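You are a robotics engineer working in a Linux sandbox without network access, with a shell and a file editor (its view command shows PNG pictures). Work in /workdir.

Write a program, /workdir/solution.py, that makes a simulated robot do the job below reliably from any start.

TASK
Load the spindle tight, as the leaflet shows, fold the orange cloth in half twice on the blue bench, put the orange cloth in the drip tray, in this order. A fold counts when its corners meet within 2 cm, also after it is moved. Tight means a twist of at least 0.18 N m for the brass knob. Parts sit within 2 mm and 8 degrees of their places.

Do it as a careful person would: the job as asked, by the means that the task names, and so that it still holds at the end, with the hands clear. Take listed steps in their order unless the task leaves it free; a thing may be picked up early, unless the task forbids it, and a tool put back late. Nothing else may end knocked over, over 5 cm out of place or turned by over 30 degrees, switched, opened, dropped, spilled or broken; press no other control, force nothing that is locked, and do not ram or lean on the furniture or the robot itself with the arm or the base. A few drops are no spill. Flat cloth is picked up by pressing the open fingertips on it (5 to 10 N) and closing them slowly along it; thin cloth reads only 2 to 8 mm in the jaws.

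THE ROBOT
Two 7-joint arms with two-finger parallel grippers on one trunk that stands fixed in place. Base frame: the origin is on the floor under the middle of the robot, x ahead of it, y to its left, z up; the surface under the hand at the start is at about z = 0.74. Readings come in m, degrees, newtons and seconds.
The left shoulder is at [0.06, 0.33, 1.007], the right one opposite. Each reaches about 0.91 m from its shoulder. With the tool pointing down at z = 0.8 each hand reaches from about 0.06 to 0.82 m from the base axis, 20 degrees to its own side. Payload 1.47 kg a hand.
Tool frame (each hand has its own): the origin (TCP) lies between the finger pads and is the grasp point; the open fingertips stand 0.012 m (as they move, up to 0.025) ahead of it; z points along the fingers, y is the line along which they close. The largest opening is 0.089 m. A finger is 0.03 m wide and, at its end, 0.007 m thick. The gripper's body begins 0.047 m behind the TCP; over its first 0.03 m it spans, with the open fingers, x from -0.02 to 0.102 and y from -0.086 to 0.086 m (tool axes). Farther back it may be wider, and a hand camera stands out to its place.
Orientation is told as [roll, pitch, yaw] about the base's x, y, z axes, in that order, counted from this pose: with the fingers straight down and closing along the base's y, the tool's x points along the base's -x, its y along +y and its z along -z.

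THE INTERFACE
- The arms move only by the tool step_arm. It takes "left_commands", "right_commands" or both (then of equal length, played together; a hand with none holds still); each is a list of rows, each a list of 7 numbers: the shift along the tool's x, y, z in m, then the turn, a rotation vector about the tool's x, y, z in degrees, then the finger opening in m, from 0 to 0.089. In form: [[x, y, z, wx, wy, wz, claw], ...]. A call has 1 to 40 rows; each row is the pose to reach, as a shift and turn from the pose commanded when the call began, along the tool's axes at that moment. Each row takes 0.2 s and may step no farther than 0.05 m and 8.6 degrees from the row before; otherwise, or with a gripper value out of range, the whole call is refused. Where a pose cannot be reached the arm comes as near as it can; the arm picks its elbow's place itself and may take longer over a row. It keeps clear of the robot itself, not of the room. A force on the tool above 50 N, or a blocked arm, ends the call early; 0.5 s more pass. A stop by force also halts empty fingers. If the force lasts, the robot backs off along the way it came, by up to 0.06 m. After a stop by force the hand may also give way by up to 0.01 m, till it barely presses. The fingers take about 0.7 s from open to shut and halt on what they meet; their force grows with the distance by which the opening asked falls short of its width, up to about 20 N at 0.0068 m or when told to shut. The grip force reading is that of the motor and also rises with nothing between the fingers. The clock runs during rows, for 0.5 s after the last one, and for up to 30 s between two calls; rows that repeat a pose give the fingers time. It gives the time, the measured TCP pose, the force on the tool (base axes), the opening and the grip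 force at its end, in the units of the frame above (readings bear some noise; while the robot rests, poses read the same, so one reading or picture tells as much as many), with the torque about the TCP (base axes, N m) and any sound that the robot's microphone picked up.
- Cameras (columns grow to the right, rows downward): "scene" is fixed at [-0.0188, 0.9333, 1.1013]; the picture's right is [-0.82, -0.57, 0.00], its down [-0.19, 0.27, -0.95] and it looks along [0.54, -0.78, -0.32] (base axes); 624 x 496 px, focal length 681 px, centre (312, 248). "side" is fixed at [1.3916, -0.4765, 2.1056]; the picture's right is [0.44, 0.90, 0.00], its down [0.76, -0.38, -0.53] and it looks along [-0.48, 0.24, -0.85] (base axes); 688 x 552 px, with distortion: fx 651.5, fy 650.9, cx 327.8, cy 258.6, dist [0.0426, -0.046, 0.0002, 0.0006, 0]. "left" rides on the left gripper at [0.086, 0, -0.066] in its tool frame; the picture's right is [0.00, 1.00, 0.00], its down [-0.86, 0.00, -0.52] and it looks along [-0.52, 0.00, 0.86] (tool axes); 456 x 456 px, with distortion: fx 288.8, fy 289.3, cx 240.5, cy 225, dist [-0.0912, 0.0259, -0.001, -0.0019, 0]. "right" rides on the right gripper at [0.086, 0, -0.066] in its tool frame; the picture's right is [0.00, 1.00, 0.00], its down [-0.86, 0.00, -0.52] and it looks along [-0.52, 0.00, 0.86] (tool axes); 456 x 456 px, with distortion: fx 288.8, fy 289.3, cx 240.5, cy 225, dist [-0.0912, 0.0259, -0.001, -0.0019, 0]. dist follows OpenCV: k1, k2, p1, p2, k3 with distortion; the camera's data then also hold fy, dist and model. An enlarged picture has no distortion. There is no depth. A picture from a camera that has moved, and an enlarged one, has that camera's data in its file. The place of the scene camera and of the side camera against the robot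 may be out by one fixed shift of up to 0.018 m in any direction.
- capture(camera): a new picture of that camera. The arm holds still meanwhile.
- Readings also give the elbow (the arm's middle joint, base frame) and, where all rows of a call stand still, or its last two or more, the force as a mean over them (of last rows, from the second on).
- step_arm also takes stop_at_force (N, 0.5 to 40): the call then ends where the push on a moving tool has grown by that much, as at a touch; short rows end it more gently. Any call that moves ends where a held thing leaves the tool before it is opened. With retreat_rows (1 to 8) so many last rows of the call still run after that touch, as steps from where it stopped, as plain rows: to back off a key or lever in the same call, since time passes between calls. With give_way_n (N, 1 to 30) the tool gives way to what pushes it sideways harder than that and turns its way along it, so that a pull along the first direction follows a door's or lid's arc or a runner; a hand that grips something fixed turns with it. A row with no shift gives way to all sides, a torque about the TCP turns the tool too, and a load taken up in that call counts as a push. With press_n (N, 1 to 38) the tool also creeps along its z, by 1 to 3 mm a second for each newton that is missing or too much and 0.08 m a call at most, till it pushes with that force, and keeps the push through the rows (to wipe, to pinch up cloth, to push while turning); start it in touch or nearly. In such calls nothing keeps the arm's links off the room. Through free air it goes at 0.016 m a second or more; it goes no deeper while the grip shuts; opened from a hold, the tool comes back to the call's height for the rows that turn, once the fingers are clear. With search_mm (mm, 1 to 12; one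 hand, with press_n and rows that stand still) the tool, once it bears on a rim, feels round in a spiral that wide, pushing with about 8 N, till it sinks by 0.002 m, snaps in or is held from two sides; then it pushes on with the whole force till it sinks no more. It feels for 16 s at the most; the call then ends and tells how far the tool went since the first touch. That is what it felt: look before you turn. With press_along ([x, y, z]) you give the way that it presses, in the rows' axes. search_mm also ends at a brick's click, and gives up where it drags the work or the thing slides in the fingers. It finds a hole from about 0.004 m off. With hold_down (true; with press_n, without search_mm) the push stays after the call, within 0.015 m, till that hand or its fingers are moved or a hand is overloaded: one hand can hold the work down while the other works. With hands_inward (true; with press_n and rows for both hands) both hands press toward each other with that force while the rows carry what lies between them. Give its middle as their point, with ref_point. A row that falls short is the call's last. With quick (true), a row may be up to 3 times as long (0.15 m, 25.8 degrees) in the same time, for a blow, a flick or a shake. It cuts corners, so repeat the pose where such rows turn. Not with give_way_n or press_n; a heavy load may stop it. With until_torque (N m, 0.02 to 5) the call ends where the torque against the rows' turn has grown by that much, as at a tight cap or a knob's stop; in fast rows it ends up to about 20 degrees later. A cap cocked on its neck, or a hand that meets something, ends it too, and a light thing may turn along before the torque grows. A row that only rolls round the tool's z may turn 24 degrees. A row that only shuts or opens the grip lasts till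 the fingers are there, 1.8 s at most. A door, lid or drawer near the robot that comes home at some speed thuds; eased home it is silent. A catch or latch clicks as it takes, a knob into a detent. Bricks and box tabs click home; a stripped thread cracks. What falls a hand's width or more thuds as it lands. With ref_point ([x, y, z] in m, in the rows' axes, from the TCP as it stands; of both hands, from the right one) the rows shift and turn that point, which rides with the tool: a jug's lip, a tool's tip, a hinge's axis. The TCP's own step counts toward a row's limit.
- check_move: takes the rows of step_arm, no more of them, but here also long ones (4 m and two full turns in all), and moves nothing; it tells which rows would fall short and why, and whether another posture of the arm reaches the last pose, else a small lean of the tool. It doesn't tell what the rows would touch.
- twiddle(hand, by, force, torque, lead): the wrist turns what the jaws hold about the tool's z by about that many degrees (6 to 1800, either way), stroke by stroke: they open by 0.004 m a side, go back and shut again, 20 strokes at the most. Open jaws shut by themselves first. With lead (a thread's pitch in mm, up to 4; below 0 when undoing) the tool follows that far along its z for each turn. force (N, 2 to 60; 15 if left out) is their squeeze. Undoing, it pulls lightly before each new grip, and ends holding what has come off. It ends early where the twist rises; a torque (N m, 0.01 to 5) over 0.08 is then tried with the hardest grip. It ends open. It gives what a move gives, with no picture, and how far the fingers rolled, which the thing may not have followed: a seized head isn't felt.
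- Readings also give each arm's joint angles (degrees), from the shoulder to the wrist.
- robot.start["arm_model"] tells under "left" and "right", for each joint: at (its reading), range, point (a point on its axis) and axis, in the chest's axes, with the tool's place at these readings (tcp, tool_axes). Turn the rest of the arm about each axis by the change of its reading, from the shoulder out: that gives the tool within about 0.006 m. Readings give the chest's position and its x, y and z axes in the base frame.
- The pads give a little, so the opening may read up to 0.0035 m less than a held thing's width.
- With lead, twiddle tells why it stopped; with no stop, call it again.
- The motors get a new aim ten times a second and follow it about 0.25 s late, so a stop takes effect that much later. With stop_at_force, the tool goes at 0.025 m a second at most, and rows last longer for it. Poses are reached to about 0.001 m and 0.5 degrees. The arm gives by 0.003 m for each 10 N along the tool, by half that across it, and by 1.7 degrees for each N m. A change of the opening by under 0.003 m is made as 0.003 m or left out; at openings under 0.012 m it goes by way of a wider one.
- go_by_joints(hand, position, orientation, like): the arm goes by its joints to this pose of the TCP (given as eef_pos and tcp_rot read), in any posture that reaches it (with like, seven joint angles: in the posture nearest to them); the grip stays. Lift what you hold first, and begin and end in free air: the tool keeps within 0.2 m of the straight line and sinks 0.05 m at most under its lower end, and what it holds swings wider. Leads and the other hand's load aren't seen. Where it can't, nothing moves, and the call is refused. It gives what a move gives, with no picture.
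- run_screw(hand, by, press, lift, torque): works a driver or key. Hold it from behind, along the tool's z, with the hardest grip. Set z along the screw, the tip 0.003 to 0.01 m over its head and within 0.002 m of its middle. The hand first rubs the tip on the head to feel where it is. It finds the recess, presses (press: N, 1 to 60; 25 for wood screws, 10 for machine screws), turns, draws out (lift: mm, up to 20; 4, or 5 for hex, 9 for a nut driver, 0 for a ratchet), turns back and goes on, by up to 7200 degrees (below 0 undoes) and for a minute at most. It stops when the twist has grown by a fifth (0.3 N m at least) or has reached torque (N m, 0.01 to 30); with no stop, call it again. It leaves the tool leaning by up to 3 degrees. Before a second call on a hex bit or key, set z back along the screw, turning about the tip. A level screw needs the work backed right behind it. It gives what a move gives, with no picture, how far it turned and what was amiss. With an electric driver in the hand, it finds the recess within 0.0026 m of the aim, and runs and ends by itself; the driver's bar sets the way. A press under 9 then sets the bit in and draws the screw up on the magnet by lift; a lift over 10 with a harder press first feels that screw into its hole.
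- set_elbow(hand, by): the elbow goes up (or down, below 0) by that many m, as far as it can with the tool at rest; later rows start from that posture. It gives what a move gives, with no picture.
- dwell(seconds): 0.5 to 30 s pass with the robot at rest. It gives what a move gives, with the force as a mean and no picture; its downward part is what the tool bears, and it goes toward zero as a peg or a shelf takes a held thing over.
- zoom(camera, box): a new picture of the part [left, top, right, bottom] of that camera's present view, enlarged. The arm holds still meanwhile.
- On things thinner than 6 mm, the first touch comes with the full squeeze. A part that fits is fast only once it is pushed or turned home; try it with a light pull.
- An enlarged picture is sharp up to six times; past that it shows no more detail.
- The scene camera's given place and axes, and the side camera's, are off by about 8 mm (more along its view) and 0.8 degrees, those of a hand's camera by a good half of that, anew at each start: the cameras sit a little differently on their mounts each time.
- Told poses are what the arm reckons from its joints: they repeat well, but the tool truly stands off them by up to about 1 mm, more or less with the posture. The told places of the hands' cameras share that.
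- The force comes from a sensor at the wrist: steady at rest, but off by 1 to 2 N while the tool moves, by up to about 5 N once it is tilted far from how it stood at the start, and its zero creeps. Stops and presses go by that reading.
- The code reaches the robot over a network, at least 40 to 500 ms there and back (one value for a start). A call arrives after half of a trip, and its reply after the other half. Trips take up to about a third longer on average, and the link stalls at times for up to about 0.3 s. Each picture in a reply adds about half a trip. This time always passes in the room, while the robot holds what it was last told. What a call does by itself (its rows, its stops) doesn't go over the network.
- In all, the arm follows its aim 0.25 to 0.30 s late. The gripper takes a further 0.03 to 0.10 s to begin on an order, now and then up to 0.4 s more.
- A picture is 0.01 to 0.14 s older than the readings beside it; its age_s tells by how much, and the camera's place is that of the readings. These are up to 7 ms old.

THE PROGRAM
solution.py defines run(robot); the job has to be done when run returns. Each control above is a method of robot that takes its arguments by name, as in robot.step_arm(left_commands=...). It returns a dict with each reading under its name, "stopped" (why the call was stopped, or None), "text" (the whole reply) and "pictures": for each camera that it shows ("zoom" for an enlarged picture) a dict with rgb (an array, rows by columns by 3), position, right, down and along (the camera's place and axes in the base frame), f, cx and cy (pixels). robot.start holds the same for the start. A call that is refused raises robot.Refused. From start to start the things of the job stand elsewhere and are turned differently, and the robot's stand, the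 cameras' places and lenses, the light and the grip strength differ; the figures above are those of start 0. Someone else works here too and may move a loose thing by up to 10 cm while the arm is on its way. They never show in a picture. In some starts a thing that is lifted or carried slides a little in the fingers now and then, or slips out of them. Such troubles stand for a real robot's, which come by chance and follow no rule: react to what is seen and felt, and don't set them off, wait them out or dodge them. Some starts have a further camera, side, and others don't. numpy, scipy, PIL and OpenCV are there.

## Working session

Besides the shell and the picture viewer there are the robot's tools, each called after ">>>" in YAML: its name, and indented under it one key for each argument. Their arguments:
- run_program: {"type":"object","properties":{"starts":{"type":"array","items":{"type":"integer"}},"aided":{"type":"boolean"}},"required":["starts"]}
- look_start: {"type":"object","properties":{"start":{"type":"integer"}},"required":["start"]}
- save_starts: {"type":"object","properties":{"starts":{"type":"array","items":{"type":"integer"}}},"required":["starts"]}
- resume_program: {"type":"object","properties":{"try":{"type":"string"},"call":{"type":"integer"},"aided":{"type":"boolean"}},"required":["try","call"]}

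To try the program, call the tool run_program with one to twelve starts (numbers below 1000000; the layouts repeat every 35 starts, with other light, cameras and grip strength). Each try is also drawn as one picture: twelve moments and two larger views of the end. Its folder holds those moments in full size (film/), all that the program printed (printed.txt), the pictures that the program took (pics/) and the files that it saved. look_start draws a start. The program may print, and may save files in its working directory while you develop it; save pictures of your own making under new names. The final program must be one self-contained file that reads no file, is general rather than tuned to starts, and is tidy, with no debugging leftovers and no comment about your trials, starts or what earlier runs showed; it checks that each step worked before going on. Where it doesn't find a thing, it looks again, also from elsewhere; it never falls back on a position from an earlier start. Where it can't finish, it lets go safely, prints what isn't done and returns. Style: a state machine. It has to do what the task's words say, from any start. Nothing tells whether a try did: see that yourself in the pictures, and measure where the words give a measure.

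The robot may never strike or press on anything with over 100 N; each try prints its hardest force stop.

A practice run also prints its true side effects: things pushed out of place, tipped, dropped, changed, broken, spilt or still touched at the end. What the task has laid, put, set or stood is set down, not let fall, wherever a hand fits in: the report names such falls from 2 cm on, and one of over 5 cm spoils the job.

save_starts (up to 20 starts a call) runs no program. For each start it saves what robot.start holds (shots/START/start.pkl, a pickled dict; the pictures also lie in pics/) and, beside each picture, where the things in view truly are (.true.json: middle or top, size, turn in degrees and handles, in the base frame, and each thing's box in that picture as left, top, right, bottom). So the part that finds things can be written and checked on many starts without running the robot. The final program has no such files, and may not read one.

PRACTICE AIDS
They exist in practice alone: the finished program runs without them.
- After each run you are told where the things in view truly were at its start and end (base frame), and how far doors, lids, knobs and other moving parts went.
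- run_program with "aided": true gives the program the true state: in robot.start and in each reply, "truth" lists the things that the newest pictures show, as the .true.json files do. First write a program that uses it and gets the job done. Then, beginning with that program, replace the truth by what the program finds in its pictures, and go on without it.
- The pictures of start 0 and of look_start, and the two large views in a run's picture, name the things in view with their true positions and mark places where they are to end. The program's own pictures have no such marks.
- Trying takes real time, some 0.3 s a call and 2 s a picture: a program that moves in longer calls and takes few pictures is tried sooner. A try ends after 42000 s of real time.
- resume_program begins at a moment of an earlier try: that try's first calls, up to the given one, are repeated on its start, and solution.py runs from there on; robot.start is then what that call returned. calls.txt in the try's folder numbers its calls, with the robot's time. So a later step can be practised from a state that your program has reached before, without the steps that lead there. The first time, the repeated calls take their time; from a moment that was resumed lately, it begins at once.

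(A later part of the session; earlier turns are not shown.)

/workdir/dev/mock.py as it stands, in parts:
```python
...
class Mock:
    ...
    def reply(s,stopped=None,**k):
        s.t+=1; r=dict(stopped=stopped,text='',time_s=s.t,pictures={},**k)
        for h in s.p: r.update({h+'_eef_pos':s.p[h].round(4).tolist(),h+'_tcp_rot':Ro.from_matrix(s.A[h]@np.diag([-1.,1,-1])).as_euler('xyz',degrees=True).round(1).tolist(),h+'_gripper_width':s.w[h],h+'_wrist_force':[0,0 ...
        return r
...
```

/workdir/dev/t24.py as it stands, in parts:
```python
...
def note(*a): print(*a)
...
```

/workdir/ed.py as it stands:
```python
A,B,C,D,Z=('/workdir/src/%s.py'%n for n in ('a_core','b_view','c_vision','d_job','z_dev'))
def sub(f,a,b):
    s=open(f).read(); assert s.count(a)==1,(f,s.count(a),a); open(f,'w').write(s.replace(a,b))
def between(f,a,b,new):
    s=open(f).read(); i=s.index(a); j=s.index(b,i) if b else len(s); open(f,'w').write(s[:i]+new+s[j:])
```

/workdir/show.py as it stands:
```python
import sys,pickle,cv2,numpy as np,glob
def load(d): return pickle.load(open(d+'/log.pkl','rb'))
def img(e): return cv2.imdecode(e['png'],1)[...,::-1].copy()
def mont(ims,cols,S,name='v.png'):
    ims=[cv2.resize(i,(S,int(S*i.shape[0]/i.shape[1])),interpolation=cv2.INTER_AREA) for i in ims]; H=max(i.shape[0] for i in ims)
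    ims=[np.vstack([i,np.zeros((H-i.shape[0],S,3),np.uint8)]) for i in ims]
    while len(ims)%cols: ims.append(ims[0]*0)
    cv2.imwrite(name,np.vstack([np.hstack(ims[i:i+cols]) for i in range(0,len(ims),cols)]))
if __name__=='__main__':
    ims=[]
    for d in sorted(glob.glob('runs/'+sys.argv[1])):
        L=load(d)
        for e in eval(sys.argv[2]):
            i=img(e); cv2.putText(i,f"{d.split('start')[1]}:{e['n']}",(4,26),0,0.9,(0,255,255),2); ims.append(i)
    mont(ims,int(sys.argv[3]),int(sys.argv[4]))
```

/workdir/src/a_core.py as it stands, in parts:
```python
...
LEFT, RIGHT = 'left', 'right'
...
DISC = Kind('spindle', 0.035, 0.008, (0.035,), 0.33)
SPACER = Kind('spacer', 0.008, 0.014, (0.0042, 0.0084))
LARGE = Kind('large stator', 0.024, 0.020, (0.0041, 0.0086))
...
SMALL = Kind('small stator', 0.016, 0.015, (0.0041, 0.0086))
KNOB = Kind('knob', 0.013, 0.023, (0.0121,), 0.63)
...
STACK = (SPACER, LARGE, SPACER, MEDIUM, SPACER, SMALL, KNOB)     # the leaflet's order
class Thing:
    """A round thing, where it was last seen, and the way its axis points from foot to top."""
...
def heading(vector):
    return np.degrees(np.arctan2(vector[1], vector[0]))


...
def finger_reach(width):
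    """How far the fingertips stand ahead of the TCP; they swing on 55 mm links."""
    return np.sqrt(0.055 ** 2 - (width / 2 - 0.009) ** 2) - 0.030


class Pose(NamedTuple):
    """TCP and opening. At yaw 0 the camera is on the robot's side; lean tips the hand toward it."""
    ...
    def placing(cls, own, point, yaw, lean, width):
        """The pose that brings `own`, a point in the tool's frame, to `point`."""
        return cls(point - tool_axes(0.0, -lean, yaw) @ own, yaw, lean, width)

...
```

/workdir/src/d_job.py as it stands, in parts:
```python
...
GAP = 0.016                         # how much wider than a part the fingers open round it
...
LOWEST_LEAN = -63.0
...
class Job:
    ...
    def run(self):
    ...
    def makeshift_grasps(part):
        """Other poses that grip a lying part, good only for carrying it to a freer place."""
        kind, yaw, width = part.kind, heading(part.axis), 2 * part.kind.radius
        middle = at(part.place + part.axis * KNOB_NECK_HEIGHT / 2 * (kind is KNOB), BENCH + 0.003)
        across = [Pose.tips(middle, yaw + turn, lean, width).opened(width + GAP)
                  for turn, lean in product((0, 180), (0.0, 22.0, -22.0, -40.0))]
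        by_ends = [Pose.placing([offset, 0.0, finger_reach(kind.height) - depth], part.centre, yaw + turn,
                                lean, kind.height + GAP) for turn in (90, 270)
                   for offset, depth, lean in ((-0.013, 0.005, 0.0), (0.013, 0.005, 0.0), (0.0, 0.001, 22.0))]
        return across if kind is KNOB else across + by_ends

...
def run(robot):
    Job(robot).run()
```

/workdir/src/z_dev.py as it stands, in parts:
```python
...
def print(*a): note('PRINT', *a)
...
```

```bash
cd /workdir && python3 - <<'E'
from ed import *
sub(D,"for turn, lean in product((0, 180), (0.0, 22.0, -22.0, -40.0))]","for turn, lean in product((0, 25, -25, 180, 155, 205), (0.0, 22.0, -22.0, -40.0))]")
E
./bld a_core b_view c_vision d_job z_dev; export OMP_NUM_THREADS=1; for s in 25; do for t in lietilt lie; do for a in 0 30 60 90 230 250 270; do echo $s slip7$t@$a; done; done; done | xargs -P2 -L1 ./mk3; grep seen /tmp/mock_25_slip7lietilt@0/dbg.txt | tail -1;  grep -h "spindle" -A0 shots/25/pics/000_scene.true.json | head -2; python3 - <<'E'
import json
print([(t['name'],t['centre']) for t in json.load(open('/workdir/shots/25/pics/000_scene.true.json'))['things'] if 'centre' in t and t['name'] in('dipping spindle','brass knob')])
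E
```

```text
25 slip7lietilt@30 2p lift_off: slip;OK;
25 slip7lietilt@0 2p lift_off: slip;OK;
25 slip7lietilt@60 2p lift_off: slip;OK;
25 slip7lietilt@90 2p lift_off: slip;OK;
25 slip7lietilt@230 2p lift_off: slip;OK;
25 slip7lietilt@250 2p lift_off: slip;OK;
25 slip7lie@0 2p lift_off: slip;OK;
25 slip7lietilt@270 2p lift_off: slip;OK;
25 slip7lie@30 1p lift_off: slip;OK;
25 slip7lie@60 2p lift_off: slip;OK;
25 slip7lie@90 2p lift_off: slip;OK;
25 slip7lie@230 2p lift_off: slip;OK;
25 slip7lie@250 2p lift_off: slip;OK;
25 slip7lie@270 2p lift_off: slip;OK;
seen 2 views 1 missing [] maxerr 1 
{"time_s": 0.0, "things": [{"name": "dipping spindle", "centre": [0.316, 0.334, 0.795], "size": [0.072, 0.07, 0.11], "yaw": 141.0, "tilt": 0, "foot_top_z": [0.74, 0.85], "box": [378, 287, 435, 382]}, {"name": "white spacer", "centre": [0.283, 0.144, 0.747], "size": [0.016, 0.016, 0.014], "yaw": -84.0, "tilt": 0, "foot_top_z": [0.74, 0.754], "box": [442, 293, 454, 306]}, {"name": "large stator", "centre": [0.577, 0.213, 0.75], "size": [0.048, 0.048, 0.02], "yaw": 83.0, "tilt": 0, "foot_top_z": [0.74, 0.76], "box": [235, 282, 268, 306]}, {"name": "white spacer", "centre": [0.454, 0.249, 0.747], "size": [0.016, 0.016, 0.014], "yaw": -151.0, "tilt": 0, "foot_top_z": [0.74, 0.754], "box": [315, 310, 327, 324]}, {"name": "medium stator", "centre": [0.541, 0.134, 0.748], "size": [0.04, 0.04, 0.017], "yaw": 93.0, "tilt": 0, "foot_top_z": [0.74, 0.757], "box": [277, 268, 302, 286]}, {"name": "white spacer", "centre": [0.341, 0.084, 0.747], "size": [0.016, 0.016, 0.014], "yaw": 148.0, "tilt": 0, "foot_top_z": [0.74, 0.754], "box": [410, 274, 421, 286]}, {"name": "small stator", "centre": [0.521, 0.395, 0.747], "size": [0.032, 0.032, 0.015], "yaw": 19.0, "tilt": 0, "foot_top_z": [0.74, 0.755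], "box": [225, 352, 251, 373]}, {"name": "brass knob", "centre": [0.258, 0.248, 0.751], "size": [0.026, 0.026, 0.023], "yaw": -110.0, "tilt": 0, "foot_top_z": [0.74, 0.763], "box": [449, 320, 470, 343]}, {"name": "orange cloth", "centre": [0.416, -0.115, 0.741], "corners": [[0.239, -0.222, 0.741], [0.529, -0.289, 0.741], [0.589, -0.012, 0.741], [0.303, 0.059, 0.741]], "top_z": 0.752, "own_corners": [[0.303, 0.059, 0.741], [0.239, -0.222, 0.741], [0.529, -0.289, 0.741], [0.589, -0.012, 0.741]], "lies_open": 1.0, "box": [291, 205, 488, 280]}, {"name": "blue bench", "top": [0.55, -0.1, 0.74], "size": [1.18, 0.68], "yaw": -90.0}, {"name": "drip tray", "top": [0.498, -0.488, 0.744], "size": [0.219, 0.219], "yaw": -116.0}, {"name": "leaflet", "centre": [0.753, 0.234, 0.873], "size": [0.42, 0.193, 0.265], "yaw": -91.0, "tilt": 0, "foot_top_z": [0.74, 1.005], "box": [0, 103, 252, 371]}]}
[('dipping spindle', [0.316, 0.334, 0.795]), ('brass knob', [0.258, 0.248, 0.751])]
```

```bash
cd /workdir && python3 - <<'E'
import pickle
L=pickle.load(open('runs/050_start28/log.pkl','rb'))
fix=[e for e in L if e['n']==212][0]['fix'].tolist()
open('src/s_lie.py','w').write('''FIX_ = %r
def drive(job, state, until):
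    for _ in range(40):
        if state in until or state is None or job.setbacks > 5: return state
        try: state = state()
        except (Trouble, ValueError) as t: print(state.__name__, t); state = job.recover; job.setbacks += 1
def START(job):
    global STACK
    arms = job.arms
    if arms.reply['time_s'] > 0:
        job.calibrated = True; job.loaded = 6; job.eyes.fix[LEFT] = np.array(FIX_); job.spindle = Thing(DISC, [0.4647, 0.1604])
        job.wake = job.recover; job.run(); return
    drive(job, job.wake, [job.fetch]); k = int(arms.robot.start['left_joint angles'][0] * 10) %% 3
    plans = ([(KNOB, 0.0), (KNOB, 22.0), (SPACER, 22.0)], [(KNOB, 22.0), (KNOB, 'flip'), (SMALL, 22.0)], [(SPACER, 22.0), (KNOB, 0.0), (LARGE, 22.0)])[k]
    for kind, how in plans:
        note('==', kind.name, how); S = list(STACK); S.remove(kind); STACK = (kind, *S); job.setbacks = 0
        job.leans = lambda part: [22.0 if how else 0.0]
        if drive(job, job.fetch, [job.lift_off]) != job.lift_off: return
        del job.leans
        job.held = job.held._replace(lean=LOWEST_LEAN, fit_to_load=False)
        drive(job, job.lift_off, [job.fetch])
        if how == 'flip':
            drive(job, job.fetch, [job.recover]); drive(job, job.recover, [job.fetch])
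            job.grasps = lambda part: [Pose.placing([-0.007, 0.0, finger_reach(0.026) - 0.005], part.centre + part.axis * 0.0055, heading(part.axis), 18.0, 0.026 + GAP)]
            drive(job, job.fetch, [job.lift_off]); del job.grasps
            drive(job, job.lift_off, [job.fetch])
        note('== recover')
        for _ in range(4):
            if all(t.stands for t in job.loose): break
            drive(job, drive(job, job.fetch, [job.recover]), [job.fetch])
        note('== stands', all(t.stands for t in job.loose), len(job.loose))
'''%fix)
E
./bld a_core b_view c_vision d_job z_dev s_lie; export OMP_NUM_THREADS=1; for s in 17 18 19 20 22 23 24 26; do python3 -c "
import pickle; print($s,int(pickle.load(open('shots/$s/start.pkl','rb'))['left_joint angles'][0]*10)%3,end='; ')"; done; ./mk2 17 | cut -c1-200 | head -30
```

```text
17 2; 18 1; 19 2; 20 1; 22 1; 23 0; 24 0; 26 1; stack 0 loose [] leaflet [0.75 0.25 0.74] [1. 0. 0.] unused []
wake survey seen 2 views 7 missing [] maxerr 7 
calibra calibration misfit 0.708
calibration misfit 0.7068
fix [2.8, -2.3, 5.7] [ 0.2  -0.16  0.12]
survey seen 2 views 7 missing [] maxerr 1 
== spacer 22.0
fetch put_dow recover survey seen 2 views 7 missing [] maxerr 1 [('spacer', array([0.612, 0.458]), array([0.97, 0.26, 0.  ]), 90)]
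== recover
fetch put_dow recover survey seen 2 views 7 missing [] maxerr 1 
== stands True 7
== knob 0.0
fetch put_dow recover survey seen 2 views 7 missing [] maxerr 2 [('knob', array([0.65, 0.44]), array([-0.9 , -0.16,  0.41]), 66)]
== recover
fetch   spot err 153 knob [-2.8, 0.7]
put_dow recover survey seen 2 views 7 missing [] maxerr 2 [('knob', array([0.482, 0.46 ]), array([-0.91,  0.42,  0.  ]), 66)]
fetch   spot err 183 knob [3.6, -2.9]
put_dow recover survey seen 2 views 7 missing [] maxerr 1 
== stands True 7
== large stator 22.0
fetch put_dow recover survey seen 2 views 7 missing [] maxerr 2 [('large stator', array([0.51 , 0.122]), array([-0.91,  0.42,  0.  ]), 90)]
== recover
fetch put_dow recover survey seen 2 views 7 missing [] maxerr 1 
== stands True 7
seats [] spot errs [0.1, 4.6] time 282 pics 111
```

>>> run_program:
  starts: [17,18,19,20,23,24]
  aided: true

```text
start 17: the program ran to its end; ended at 535 s after 382 calls; force stops 0; side effects: dip knob on the floor; picture: runs/051_start17/film.png
truly, at the start (base frame, m): dipping spindle middle [0.519, 0.294, 0.795], turned -88.0 degrees; white spacer middle [0.462, 0.075, 0.747], turned -61.0 degrees; large stator middle [0.433, 0.187, 0.75], turned 111.0 degrees; white spacer middle [0.454, 0.119, 0.747], turned -148.0 degrees; medium stator middle [0.579, 0.168, 0.748], turned 136.0 degrees; white spacer middle [0.569, 0.079, 0.747], turned 19.0 degrees; small stator middle [0.368, 0.433, 0.747], turned -110.0 degrees; brass knob middle [0.64, 0.361, 0.751], turned 78.0 degrees; orange cloth middle [0.551, -0.1, 0.741], its own corners [[0.393, 0.034, 0.741], [0.412, -0.254, 0.741], [0.709, -0.235, 0.741], [0.688, 0.048, 0.741]], 100% lying open; blue bench top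 [0.65, -0.1, 0.74], turned -90.0 degrees; drip tray top [0.479, -0.386, 0.744], turned -85.0 degrees; drip tray middle [0.479, -0.386, 0.75], turned -85.0 degrees
truly, at the end (base frame, m):

start 18: the program ran to its end; ended at 502 s after 445 calls; force stops 0; side effects: dip knob on the floor; picture: runs/051_start18/film.png
truly, at the start (base frame, m): dipping spindle middle [0.496, 0.229, 0.795], turned 59.0 degrees; white spacer middle [0.349, 0.231, 0.747], turned -87.0 degrees; large stator middle [0.433, 0.122, 0.75], turned -112.0 degrees; white spacer middle [0.351, 0.068, 0.747], turned 97.0 degrees; medium stator middle [0.545, 0.413, 0.748], turned -78.0 degrees; white spacer middle [0.648, 0.271, 0.747], turned -43.0 degrees; small stator middle [0.544, 0.072, 0.747], turned -79.0 degrees; brass knob middle [0.365, 0.289, 0.751], turned -142.0 degrees; orange cloth middle [0.481, -0.127, 0.741], its own corners [[0.371, 0.049, 0.741], [0.302, -0.232, 0.741], [0.591, -0.303, 0.741], [0.656, -0.026, 0.741]], 100% lying open; blue bench top [0.6, -0.1, 0.74], turned -90.0 degrees; drip tray top [0.492, -0.442, 0.744], turned -74.0 degrees; leaflet middle [0.81, 0.126, 0.873], turned -91.0 degrees; drip tray middle [0.492, -0.442, 0.75], turned -74.0 degrees
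truly, at the end (base frame, m):

start 19: the program ran to its end; ended at 698 s after 452 calls; force stops 0; side effects: none; picture: runs/051_start19/film.png
truly, at the start (base frame, m): dipping spindle middle [0.552, 0.344, 0.795], turned -31.0 degrees; white spacer middle [0.428, 0.45, 0.747], turned -173.0 degrees; large stator middle [0.554, 0.221, 0.75], turned 4.0 degrees; white spacer middle [0.427, 0.33, 0.747], turned 79.0 degrees; medium stator middle [0.512, 0.14, 0.748], turned 178.0 degrees; white spacer middle [0.399, 0.29, 0.747], turned 179.0 degrees; small stator middle [0.394, 0.194, 0.747], turned -18.0 degrees; brass knob middle [0.39, 0.139, 0.751], turned 68.0 degrees; orange cloth middle [0.556, -0.073, 0.741], its own corners [[0.41, 0.074, 0.741], [0.405, -0.215, 0.741], [0.703, -0.22, 0.741], [0.704, 0.064, 0.741]], 100% lying open; blue bench top [0.65, -0.05, 0.74], turned -90.0 degrees; drip tray top [0.507, -0.403, 0.744], turned -87.0 degrees
truly, at the end (base frame, m): dipping spindle middle [0.551, 0.344, 0.795], turned -31.0 degrees; white spacer middle [0.428, 0.45, 0.747], turned -173.0 degrees; large stator middle [0.551, 0.343, 0.758], turned 170.0 degrees; white spacer middle [0.6, 0.461, 0.747], turned -160.0 degrees; medium stator middle [0.512, 0.14, 0.748], turned 178.0 degrees; white spacer middle [0.399, 0.29, 0.747], turned 179.0 degrees; small stator middle [0.394, 0.194, 0.747], turned -18.0 degrees; brass knob middle [0.657, 0.274, 0.753], turned 60.0 degrees; orange cloth middle [0.556, -0.073, 0.741], its own corners [[0.41, 0.074, 0.741], [0.405, -0.215, 0.741], [0.703, -0.22, 0.741], [0.704, 0.064, 0.741]], 100% lying open; blue bench top [0.65, -0.05, 0.74], turned -90.0 degrees; drip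 tray top [0.507, -0.403, 0.744], turned -87.0 degrees; drip tray middle [0.507, -0.403, 0.75], turned -87.0 degrees

start 20: the program ran to its end; ended at 389 s after 322 calls; force stops 0; side effects: dip knob is still touched; picture: runs/051_start20/film.png
truly, at the start (base frame, m): dipping spindle middle [0.682, 0.153, 0.795], turned -80.0 degrees; white spacer middle [0.337, 0.172, 0.747], turned -120.0 degrees; large stator middle [0.591, 0.235, 0.75], turned 23.0 degrees; white spacer middle [0.541, 0.46, 0.747], turned 130.0 degrees; medium stator middle [0.485, 0.159, 0.748], turned -96.0 degrees; white spacer middle [0.401, 0.308, 0.747], turned 27.0 degrees; small stator middle [0.488, 0.284, 0.747], turned 22.0 degrees; brass knob middle [0.416, 0.426, 0.751], turned -52.0 degrees; orange cloth middle [0.504, -0.062, 0.741], its own corners [[0.331, 0.053, 0.741], [0.385, -0.231, 0.741], [0.677, -0.176, 0.741], [0.622, 0.102, 0.741]], 100% lying open; blue bench top [0.65, -0.05, 0.74], turned -90.0 degrees; drip tray top [0.613, -0.353, 0.744], turned -77.0 degrees; drip tray middle [0.613, -0.353, 0.75], turned -77.0 degrees
truly, at the end (base frame, m): dipping spindle middle [0.682, 0.153, 0.795], turned -80.0 degrees; white spacer middle [0.337, 0.172, 0.747], turned -120.0 degrees; large stator middle [0.591, 0.235, 0.75], turned 23.0 degrees; white spacer middle [0.541, 0.46, 0.747], turned 130.0 degrees; medium stator middle [0.485, 0.159, 0.748], turned -96.0 degrees; white spacer middle [0.401, 0.308, 0.747], turned 27.0 degrees; small stator middle [0.488, 0.284, 0.747], turned 22.0 degrees; brass knob middle [0.667, 0.348, 0.753], turned -86.0 degrees; orange cloth middle [0.504, -0.062, 0.741], its own corners [[0.331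, 0.053, 0.741], [0.385, -0.231, 0.741], [0.677, -0.176, 0.741], [0.622, 0.102, 0.741]], 100% lying open; blue bench top [0.65, -0.05, 0.74], turned -90.0 degrees; leaflet middle [0.857, 0.155, 0.873], turned -96.0 degrees; drip tray middle [0.613, -0.353, 0.75], turned -77.0 degrees

start 23: the program ran to its end; ended at 412 s after 365 calls; force stops 0; side effects: none; picture: runs/051_start23/film.png
truly, at the start (base frame, m): dipping spindle middle [0.645, 0.112, 0.795], turned 99.0 degrees; white spacer middle [0.387, 0.349, 0.747], turned 74.0 degrees; large stator middle [0.577, 0.353, 0.75], turned 148.0 degrees; white spacer middle [0.498, 0.267, 0.747], turned 19.0 degrees; medium stator middle [0.423, 0.247, 0.748], turned -44.0 degrees; white spacer middle [0.669, 0.214, 0.747], turned -99.0 degrees; small stator middle [0.563, 0.24, 0.747], turned 79.0 degrees; brass knob middle [0.47, 0.158, 0.751], turned 51.0 degrees; orange cloth middle [0.584, -0.124, 0.741], its own corners [[0.427, 0.012, 0.741], [0.444, -0.277, 0.741], [0.741, -0.26, 0.741], [0.722, 0.023, 0.741]], 100% lying open; blue bench top [0.7, -0.1, 0.74], turned -90.0 degrees; drip tray top [0.632, -0.452, 0.744], turned -79.0 degrees
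truly, at the end (base frame, m): dipping spindle middle [0.645, 0.112, 0.795], turned 99.0 degrees; white spacer middle [0.387, 0.349, 0.747], turned 74.0 degrees; large stator middle [0.577, 0.353, 0.75], turned 148.0 degrees; white spacer middle [0.498, 0.267, 0.747], turned 19.0 degrees; medium stator middle [0.423, 0.247, 0.748], turned -44.0 degrees; white spacer middle [0.701, 0.442, 0.747], turned 11.0 degrees; small stator middle [0.563, 0.24, 0.747], turned 79.0 degrees; brass knob middle [0.522, 0.08, 0.751], turned 49.0 degrees; orange cloth middle [0.584, -0.124, 0.741], its own corners [[0.427, 0.012, 0.741], [0.444, -0.277, 0.741], [0.741, -0.26, 0.741], [0.722, 0.023, 0.741]], 100% lying open; blue bench top [0.7, -0.1, 0.74], turned -90.0 degrees; drip tray top [0.632, -0.452, 0.744], turned -79.0 degrees; drip tray middle [0.632, -0.452, 0.75], turned -79.0 degrees; leaflet middle [0.9, 0.227, 0.873], turned -94.0 degrees

start 24: the program ran to its end; ended at 525 s after 384 calls; force stops 0; side effects: dip knob on the floor; picture: runs/051_start24/film.png
truly, at the start (base frame, m): dipping spindle middle [0.473, 0.109, 0.795], turned -118.0 degrees; white spacer middle [0.291, 0.091, 0.747], turned -8.0 degrees; large stator middle [0.664, 0.128, 0.75], turned -68.0 degrees; white spacer middle [0.317, 0.217, 0.747], turned -147.0 degrees; medium stator middle [0.448, 0.332, 0.748], turned -47.0 degrees; white spacer middle [0.345, 0.254, 0.747], turned -73.0 degrees; small stator middle [0.379, 0.08, 0.747], turned 151.0 degrees; brass knob middle [0.514, 0.189, 0.751], turned -75.0 degrees; orange cloth middle [0.464, -0.135, 0.741], its own corners [[0.326, 0.02, 0.741], [0.306, -0.268, 0.741], [0.603, -0.29, 0.741],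 [0.619, -0.006, 0.741]], 100% lying open; blue bench top [0.6, -0.1, 0.74], turned -90.0 degrees; drip tray top [0.523, -0.498, 0.744], turned -100.0 degrees; leaflet middle [0.828, 0.178, 0.873], turned -90.0 degrees
truly, at the end (base frame, m): dipping spindle middle [0.473, 0.109, 0.795], turned -118.0 degrees; white spacer middle [0.291, 0.091, 0.747], turned -8.0 degrees; large stator middle [0.664, 0.128, 0.75], turned -68.0 degrees; white spacer middle [0.317, 0.217, 0.747], turned -147.0 degrees; medium stator middle [0.448, 0.332, 0.748], turned -47.0 degrees; white spacer middle [0.345, 0.254, 0.747], turned -73.0 degrees; small stator middle [0.327, 0.101, 0.747], turned 150.0 degrees; brass knob middle [0.155, 2.852, 0.013], turned 104.0 degrees; orange cloth middle [0.464, -0.135, 0.741], its own corners [[0.326, 0.02, 0.741], [0.306, -0.268, 0.741], [0.603, -0.29, 0.741], [0.619, -0.006, 0.741]], 100% lying open; blue bench top [0.6, -0.1, 0.74], turned -90.0 degrees; drip tray top [0.523, -0.498, 0.744], turned -100.0 degrees; leaflet middle [0.828, 0.178, 0.873], turned -90.0 degrees; drip tray middle [0.523, -0.498, 0.75], turned -100.0 degrees
```

```bash
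cd /workdir && for s in 17 18 19 20 23 24; do echo "## $s"; awk '/^\[/{if($2!="recover"&&$2!="survey")printf "%s%s ",$1,substr($2,1,5);next}/calibration|^fix|^seats/{next}{print substr($0,1,170)}' runs/051_start$s/dbg.txt | sed 's/array//g; s/maxerr/e/; s/ missing \[\]//; s/; the commanded pose.*//' | head -42; done
```

```text
## 17
[0]wake seen 2 views 7 e 6 
[14]calib seen 2 views 7 e 2 
== spacer 22.0
[47]fetch [57]put_d seen 2 views 7 e 2 
== recover
== stands True 7
== knob 0.0
[83]fetch [93]put_d seen 2 views 7 e 1 [('knob', ([0.572, 0.436]), ([-0.88, -0.24,  0.41]), 65)]
== recover
[119]fetch PRINT fetch the fingers missed the knob
seen 2 views 7 e 1 [('knob', ([0.574, 0.435]), ([-0.86, -0.31,  0.41]), 65)]
[145]fetch [154]put_d seen 2 views 7 e 1 [('knob', ([0.483, 0.441]), ([-0.31,  0.86,  0.41]), 65)]
[175]fetch   ! 185 stopped in row 6 (left hand): the held thing left the tool
  sound 185 heard: thud
PRINT lift_off stopped in row 6 (left hand): the held thing left the tool
  sound 186 heard: thud, thud, thud, thud
seen 8 views 6 missing ['knob'] e 0 
[213]feel_ == stands True 6
== large stator 22.0
[222]fetch [231]put_d REFUSED go_by_joints it found no way there; nothing moved
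PRINT put_down go_by_joints was refused
seen 8 views 5 missing ['knob'] e 0 
[263]put_d REFUSED go_by_joints it found no way there; nothing moved
PRINT put_down go_by_joints was refused
seen 8 views 5 missing ['knob'] e 0 
[294]put_d REFUSED go_by_joints it found no way there; nothing moved
PRINT put_down go_by_joints was refused
seen 8 views 5 missing ['knob'] e 0 
[323]put_d REFUSED go_by_joints it found no way there; nothing moved
PRINT put_down go_by_joints was refused
  ! 350 stopped in row 5 (left hand): the held thing left the tool
  sound 350 heard: thud
PRINT survey stopped in row 5 (left hand): the held thing left the tool
seen 8 views 6 missing ['knob'] e 0 
== recover
== stands True 6
## 18
[0]wake seen 2 views 7 e 9 
[14]calib seen 2 views 7 e 2 
== knob 22.0
[47]fetch [56]put_d seen 2 views 7 e 2 [('knob', ([0.57, 0.34]), ([-1.,  0.,  0.]), 90)]
== recover
[82]fetch   spot err 84 knob [2.0, 0.8]
PRINT fetch the fingers missed the knob
seen 2 views 7 e 2 [('knob', ([0.57 , 0.342]), ([-1.,  0.,  0.]), 90)]
[108]fetch   ! 117 stopped in row 4 (left hand): the held thing left the tool
PRINT lift_off stopped in row 4 (left hand): the held thing left the tool
seen 2 views 7 e 2 [('knob', ([0.566, 0.343]), ([-0.98,  0.17,  0.  ]), 90)]
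[135]fetch [145]put_d   ! 146 stopped in row 7 (left hand): the held thing left the tool
  sound 146 heard: thud
PRINT put_down stopped in row 7 (left hand): the held thing left the tool
  sound 147 heard: thud, thud, thud
seen 8 views 6 missing ['knob'] e 0 
[187]feel_ == stands True 6
== knob flip
[196]fetch PRINT fetch the knob is nowhere to be seen
seen 8 views 6 missing ['knob'] e 0 
[235]feel_ [244]fetch PRINT fetch the knob is nowhere to be seen
seen 8 views 6 missing ['knob'] e 0 
[284]feel_ [293]fetch PRINT fetch the knob is nowhere to be seen
seen 8 views 6 missing ['knob'] e 0 
[335]feel_ [344]fetch PRINT fetch the knob is nowhere to be seen
seen 8 views 6 missing ['knob'] e 0 
[387]feel_ [396]fetch PRINT fetch the knob is nowhere to be seen
seen 8 views 6 missing ['knob'] e 0 
[436]feel_ [445]fetch PRINT fetch the knob is nowhere to be seen
## 19
[0]wake seen 2 views 7 e 6 
[14]calib seen 2 views 7 e 1 
== spacer 22.0
[47]fetch   spot err 52 spacer [27.7, 40.1]
PRINT fetch the spacer is not where it was
seen 2 views 7 e 1 
[69]fetch [79]put_d seen 2 views 7 e 1 [('spacer', ([0.69 , 0.464]), ([0.98, 0.17, 0.  ]), 90)]
== recover
[105]fetch [115]put_d seen 2 views 7 e 2 
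== stands True 7
== knob 0.0
[141]fetch [151]put_d seen 2 views 7 e 1 [('knob', ([0.685, 0.461]), ([-0.97, -0.26,  0.  ]), 90)]
== recover
[177]fetch [187]put_d seen 2 views 7 e 1 [('knob', ([0.659, 0.274]), ([-0.87,  0.5 ,  0.  ]), 90)]
[208]fetch PRINT fetch the fingers missed the knob
seen 2 views 7 e 1 [('knob', ([0.659, 0.275]), ([-0.87,  0.5 ,  0.  ]), 90)]
[233]fetch PRINT fetch the fingers missed the knob
seen 2 views 7 e 1 [('knob', ([0.658, 0.275]), ([-0.87,  0.5 ,  0.  ]), 90)]
[259]fetch PRINT fetch the fingers missed the knob
seen 2 views 7 e 1 [('knob', ([0.658, 0.275]), ([-0.87,  0.5 ,  0.  ]), 90)]
== stands False 7
== large stator 22.0
[285]fetch [295]put_d seen 2 views 7 e 1 [('knob', ([0.658, 0.275]), ([-0.87,  0.5 ,  0.  ]), 90), ('large stator', ([0.668, 0.177]), ([-0.98,  0.17,  0.  ]
== recover
[321]fetch [331]put_d seen 2 views 7 e 1 [('knob', ([0.658, 0.275]), ([-0.87,  0.5 ,  0.  ]), 90)]
[357]fetch [367]threa   held err [-0.5, -1.3, 0.2] 180
[378]fetch PRINT fetch the fingers missed the knob
seen 2 views 6 e 1 [('knob', ([0.658, 0.274]), ([-0.87,  0.5 ,  0.  ]), 90)]
[403]fetch PRINT fetch the fingers missed the knob
seen 2 views 6 e 1 [('knob', ([0.657, 0.274]), ([-0.87,  0.5 ,  0.  ]), 90)]
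[427]fetch PRINT fetch the fingers missed the knob
seen 2 views 6 e 1 [('knob', ([0.658, 0.274]), ([-0.87,  0.5 ,  0.  ]), 90)]
== stands False 6
## 20
[0]wake seen 2 views 7 e 10 
[14]calib seen 2 views 7 e 1 
== knob 22.0
[47]fetch [57]put_d seen 1 views 7 e 1 [('knob', ([0.67, 0.35]), ([-1.  , -0.09,  0.  ]), 90)]
== recover
[81]fetch PRINT fetch the fingers missed the knob
seen 2 views 7 e 1 [('knob', ([0.67 , 0.351]), ([-1.  , -0.09,  0.  ]), 90)]
[107]fetch PRINT fetch the fingers missed the knob
seen 2 views 7 e 1 [('knob', ([0.668, 0.352]), ([-1.  , -0.09,  0.  ]), 90)]
[133]fetch PRINT fetch the fingers missed the knob
seen 2 views 7 e 1 [('knob', ([0.668, 0.351]), ([-1.  , -0.09,  0.  ]), 90)]
[159]fetch PRINT fetch the fingers missed the knob
seen 2 views 7 e 1 [('knob', ([0.668, 0.347]), ([-1.  , -0.09,  0.  ]), 90)]
== stands False 7
== knob flip
[185]fetch PRINT fetch the fingers missed the knob
seen 2 views 7 e 1 [('knob', ([0.668, 0.347]), ([-1.  , -0.09,  0.  ]), 90)]
[210]fetch PRINT fetch the fingers missed the knob
seen 2 views 7 e 1 [('knob', ([0.668, 0.347]), ([-1.  , -0.09,  0.  ]), 90)]
[236]fetch PRINT fetch the fingers missed the knob
seen 2 views 7 e 1 [('knob', ([0.668, 0.347]), ([-1.  , -0.09,  0.  ]), 90)]
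[262]fetch PRINT fetch the fingers missed the knob
seen 2 views 7 e 1 [('knob', ([0.668, 0.347]), ([-1.  , -0.09,  0.  ]), 90)]
[288]fetch PRINT fetch the fingers missed the knob
seen 1 views 7 e 1 [('knob', ([0.668, 0.349]), ([-1.  , -0.09,  0.  ]), 90)]
[312]fetch PRINT fetch the fingers missed the knob
## 23
[0]wake seen 1 views 7 e 8 
[12]calib seen 1 views 7 e 1 
== knob 0.0
[43]fetch [53]put_d seen 1 views 7 e 2 [('knob', ([0.564, 0.445]), ([-0.98, -0.17,  0.  ]), 90)]
== recover
[77]fetch PRINT fetch the fingers missed the knob
seen 1 views 7 e 2 [('knob', ([0.564, 0.446]), ([-0.98, -0.17,  0.  ]), 90)]
[100]fetch PRINT fetch the fingers missed the knob
seen 1 views 7 e 1 [('knob', ([0.563, 0.448]), ([-0.98, -0.17,  0.  ]), 90)]
[124]fetch PRINT fetch the fingers missed the knob
seen 1 views 7 e 2 [('knob', ([0.563, 0.447]), ([-0.98, -0.17,  0.  ]), 90)]
[148]fetch PRINT fetch the fingers missed the knob
seen 1 views 7 e 2 [('knob', ([0.563, 0.453]), ([-0.98, -0.17,  0.  ]), 90)]
== stands False 7
== knob 22.0
[171]fetch [181]put_d seen 1 views 7 e 1 [('knob', ([0.475, 0.085]), ([-0., -0., -1.]), 180)]
== recover
[205]fetch [215]put_d   ! 216 stopped in row 7 (left hand): the held thing left the tool
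  sound 216 heard: thud
PRINT put_down stopped in row 7 (left hand): the held thing left the tool
seen 1 views 7 e 1 [('knob', ([0.443, 0.163]), ([-0., -0., -1.]), 180)]
[231]fetch [241]put_d seen 1 views 7 e 1 [('knob', ([0.562, 0.44 ]), ([0.98, 0.17, 0.  ]), 90)]
[265]fetch [274]put_d seen 1 views 7 e 1 
== stands True 7
== spacer 22.0
[298]fetch [307]put_d seen 1 views 7 e 1 [('spacer', ([0.573, 0.434]), ([0.97, 0.26, 0.  ]), 90)]
== recover
[331]fetch [341]put_d seen 1 views 7 e 1 
== stands True 7
## 24
[0]wake seen 2 views 7 e 4 
[14]calib PRINT calibrate the small stator is not where it was
seen 2 views 7 e 2 
[49]calib seen 2 views 7 e 2 
== knob 0.0
[82]fetch [91]put_d seen 2 views 7 e 2 [('knob', ([0.67 , 0.441]), ([-0.91, -0.08,  0.41]), 65)]
== recover
[117]fetch [127]put_d seen 2 views 7 e 2 [('knob', ([0.383, 0.443]), ([-0.7 ,  0.59,  0.41]), 65)]
[148]fetch [158]put_d   ! 159 stopped in row 5 (left hand): the held thing left the tool
  sound 159 heard: thud
PRINT put_down stopped in row 5 (left hand): the held thing left the tool
  sound 160 heard: thud, thud, thud, thud
  sound 161 heard: thud
seen 8 views 6 missing ['knob'] e 2 
[189]feel_ == stands True 6
== knob 22.0
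[198]fetch PRINT fetch the knob is nowhere to be seen
seen 8 views 6 missing ['knob'] e 2 
[226]feel_ [235]fetch PRINT fetch the knob is nowhere to be seen
seen 8 views 6 missing ['knob'] e 2 
[263]feel_ [272]fetch PRINT fetch the knob is nowhere to be seen
seen 8 views 6 missing ['knob'] e 2 
[301]feel_ [310]fetch PRINT fetch the knob is nowhere to be seen
seen 8 views 6 missing ['knob'] e 2 
[338]feel_ [347]fetch PRINT fetch the knob is nowhere to be seen
seen 8 views 6 missing ['knob'] e 2 
[375]feel_ [384]fetch PRINT fetch the knob is nowhere to be seen
```

```bash
cd /workdir && (./tr 051_start20 88 91; echo; ./tr 051_start18 89 91; ./tr 051_start18 115 118; ./tr 051_start18 143 146; echo; ./tr 051_start17 126 128; ./tr 051_start17 152 155;  ./tr 051_start17 183 186; echo; ./tr 051_start24 156 160; echo; ./tr 051_start23 213 216; echo; ./tr 051_start19 215 218; echo; ./tr 051_start17 229 236) | cut -c1-135; python3 show.py '051_start20' '[e for e in L if e["n"] in (83,86,109,112)]' 4 380
```

```text
88 118.6  l 2  [0.6629,0.3509,0.799] [0.1,0.0,160.2] [-0.1,0.0,0.2] 0.0424 0.1 [-14,38,15,94,-12,50,-15] 
89 120.6  l 1 {'sf': 6} [0.6629,0.3507,0.7677] [0.1,0.0,160.2] [0.0,0.2,0.2] 0.0424 0.0 [-14,41,14,94,-12,47,-14] 
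90 122.0  l 1  [0.663,0.3505,0.7678] [0.1,0.0,160.2] [0.0,0.0,0.3] 0.0293 23.3 [-14,41,14,94,-12,47,-14] 
91 122.9  l 1  [0.663,0.3505,0.7678] [0.1,0.0,160.2] [0.0,0.1,0.0] 0.0456 0.0 [-14,41,14,94,-12,46,-14] 

89 103.5  l 2  [0.5633,0.3399,0.8002] [0.0,0.1,154.8] [0.2,0.0,0.5] 0.0423 0.0 [-14,21,14,121,-8,39,-21] 
90 105.3  l 1 {'sf': 6} [0.5636,0.3397,0.7677] [0.0,0.1,154.8] [0.2,0.0,0.5] 0.0423 0.2 [-14,25,12,121,-9,35,-20] 
91 106.5  l 1  [0.5636,0.3396,0.7679] [0.0,0.1,154.8] [0.1,-0.1,0.8] 0.0291 28.2 [-14,25,12,121,-9,35,-20] 
115 129.3  l 1 {'sf': 6} [0.5647,0.3407,0.768] [-0.1,0.1,-25.0] [0.5,-0.1,0.5] 0.0416 0.0 [-31,29,31,120,-24,38,170] 
116 130.3  l 1  [0.5646,0.3409,0.768] [-0.1,0.2,-25.0] [0.1,0.2,0.7] 0.0284 27.6 [-31,29,31,120,-24,38,170] 
117 131.5  l 7  [0.5648,0.342,0.8554] [0.0,0.0,-25.0] [0.3,0.0,0.5] 0.0136 0.0 [-35,18,35,118,-13,48,163] S 4 : the held t
118 132.5  l 1  [0.5649,0.342,0.8552] [-0.1,0.0,-25.0] [0.5,0.0,0.3] 0.0296 0.0 [-34,18,35,118,-13,48,163] 
143 157.3  l 1 {'sf': 6} [0.5604,0.344,0.7683] [0.0,0.0,145.3] [0.4,-0.1,0.4] 0.042 0.1 [-8,24,7,122,-5,35,-33] 
144 158.3  l 1  [0.5603,0.3439,0.7683] [0.0,0.0,145.3] [0.1,-0.1,0.5] 0.0288 28.0 [-8,24,7,122,-5,35,-33] 
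145 160.3  l 7  [0.5603,0.3439,0.9272] [0.1,0.0,145.3] [0.2,0.0,-0.7] 0.0288 27.6 [-9,8,8,114,-1,58,-35] 
146 162.5  l 7  [0.4056,0.4273,0.927] [-0.2,0.1,148.2] [0.6,-0.3,0.5] 0.014 0.0 [-18,-19,3,143,1,56,-48] S 7 : the held t

126 174.3  l 2  [0.5662,0.4352,0.8001] [0.0,0.3,170.0] [0.0,-0.2,-0.1] 0.0423 0.1 [-20,22,9,118,-5,40,-18] 
127 176.4  l 1 {'sf': 6} [0.5663,0.435,0.7676] [0.0,0.3,170.0] [0.2,-0.3,0.1] 0.0423 0.0 [-20,26,8,118,-6,36,-18] 
128 178.5  l 1  [0.5674,0.4353,0.7686] [0.0,0.3,170.0] [-1.2,-0.1,2.9] 0.0291 28.0 [-20,26,8,118,-6,36,-18] 
152 204.6  l 1 {'sf': 6} [0.5684,0.4328,0.7674] [-0.2,-0.3,-134.8] [0.0,-0.1,0.2] 0.042 0.0 [-26,28,15,117,-12,37,42] 
153 205.9  l 1  [0.5686,0.4327,0.7676] [-0.2,-0.3,-134.8] [0.2,-0.1,0.2] 0.0288 27.5 [-26,28,15,117,-12,37,42] 
154 208.1  l 7  [0.5685,0.4327,0.9265] [-0.1,-0.1,-134.8] [0.0,0.1,-1.0] 0.0288 27.6 [-28,12,17,110,-4,59,37] 
155 211.4  l 12  [0.4761,0.4441,0.927] [0.2,0.2,144.6] [-0.1,0.1,-1.0] 0.0288 27.8 [-32,-5,16,129,2,56,-52] 
183 244.9  l 1 {'sf': 6} [0.4801,0.449,0.773] [0.4,0.1,-70.2] [0.0,0.1,0.0] 0.042 0.0 [-62,20,45,135,-27,33,114] 
184 246.1  l 1  [0.4801,0.449,0.7731] [0.4,0.1,-70.2] [-0.1,0.0,0.2] 0.026 27.6 [-62,20,45,135,-27,33,114] 
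185 248.0  l 7  [0.4796,0.4493,0.8956] [0.4,0.1,-70.2] [0.1,0.0,0.0] 0.014 0.0 [-74,-3,58,131,3,50,92] S 6 : the held t
186 249.4  l 1  [0.4798,0.4494,0.8958] [-0.1,0.0,-70.2] [0.1,-0.1,-0.2] 0.03 0.1 [-74,-2,58,130,2,51,92] 

156 201.6  l 1 {'sf': 6} [0.3756,0.446,0.7725] [0.1,0.0,-29.8] [0.3,-0.1,0.0] 0.042 0.2 [-93,-2,74,156,4,24,127] 
157 202.9  l 1  [0.3757,0.4463,0.7727] [0.1,0.0,-29.8] [0.2,0.1,0.6] 0.0277 27.3 [-93,-2,74,156,4,24,127] 
158 205.0  l 7  [0.3754,0.4474,0.9269] [0.1,-0.1,-29.8] [0.3,0.1,-0.5] 0.0277 28.2 [-72,-35,47,145,28,63,106] 
159 206.5  l 20  [0.3683,0.4476,0.946] [0.0,-0.3,-51.7] [0.1,0.1,0.3] 0.014 0.1 [-67,-35,41,145,25,66,86] S 5 : the held t
160 207.7  l 1  [0.3684,0.4475,0.9458] [0.0,-0.3,-51.6] [0.1,0.1,0.2] 0.03 0.1 [-67,-35,41,144,25,66,86] 

213 228.8  l 1 {'sf': 6} [0.4854,0.0841,0.7706] [-0.3,-17.9,170.0] [-0.2,0.3,0.1] 0.0422 0.1 [0,37,32,104,-15,62,29] 
214 229.8  l 1  [0.4855,0.0841,0.7707] [-0.3,-17.9,170.0] [0.0,0.2,0.3] 0.0258 28.2 [0,37,32,104,-15,62,29] 
215 231.8  l 7  [0.485,0.084,0.9258] [-0.3,-18.0,170.0] [0.1,0.5,-1.1] 0.0258 27.8 [-4,24,39,96,-8,82,26] 
216 233.7  l 12  [0.4049,0.2594,0.9881] [0.5,-9.3,174.8] [-0.5,0.0,-0.5] 0.0139 0.0 [-20,-18,28,128,9,78,-2] S 7 : the held t

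215 342.7  l 1 {'sf': 6} [0.6542,0.2764,0.768] [0.3,0.0,174.9] [-0.1,0.3,0.0] 0.0421 0.0 [-15,42,24,96,-22,47,13] 
216 344.1  l 1  [0.654,0.2765,0.768] [0.3,0.0,174.9] [0.0,0.3,0.3] 0.0292 27.9 [-15,42,24,96,-22,47,13] 
217 345.2  l 1  [0.654,0.2766,0.7678] [-0.2,-0.2,174.9] [0.1,0.4,0.0] 0.0449 0.0 [-15,42,24,96,-22,48,14] 
218 347.8  l 8  [0.6542,0.2753,0.9254] [-0.2,-0.1,174.9] [0.2,0.3,-0.1] 0.0449 0.1 [-16,29,28,88,-14,67,9] 

229 312.4  l 1 {'sf': 6} [0.4232,0.186,0.7678] [0.3,-21.8,9.8] [-0.6,-0.2,0.6] 0.0636 0.0 [-127,-8,144,152,-70,6,-82] 
230 313.5  l 1  [0.4234,0.1859,0.7683] [-0.4,-22.0,10.0] [-0.8,-0.5,1.1] 0.0496 27.1 [-127,-8,143,152,-72,5,-81] 
231 315.6  l 7  [0.4234,0.1859,0.9236] [-0.3,-21.9,9.9] [-0.9,-0.2,-1.3] 0.0496 27.4 [-125,26,152,152,-40,40,-114] 
232 320.7  l 20  [0.3372,0.4028,1.0356] [-0.5,-4.0,150.7] [0.3,-0.1,-1.8] 0.0496 27.0 [-145,45,147,136,-25,89,-17] 
233 322.2  l 4  [0.319,0.4485,1.058] [-0.2,-0.3,-179.7] [0.0,-0.5,-1.5] 0.0496 27.5 [-149,51,145,133,-27,92,7] 
234 323.3  l 1  [0.3193,0.4486,1.0581] [-0.2,-0.2,-179.8] [0.0,-0.2,-1.9] 0.0496 26.8 [-149,51,145,133,-27,92,7] 
235 324.2  r 1  [0.3202,-0.4498,1.0569] [0.3,0.0,-179.9] [0.2,0.3,-0.1] 0.0888 0.1 [-24,-38,0,135,0,83,-24] 
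236 325.2  r 1  [0.3201,-0.4503,1.0568] [0.0,0.0,-180.0] [0.2,0.1,-0.2] 0.0888 0.0 [-24,-38,0,135,0,83,-25] 
```

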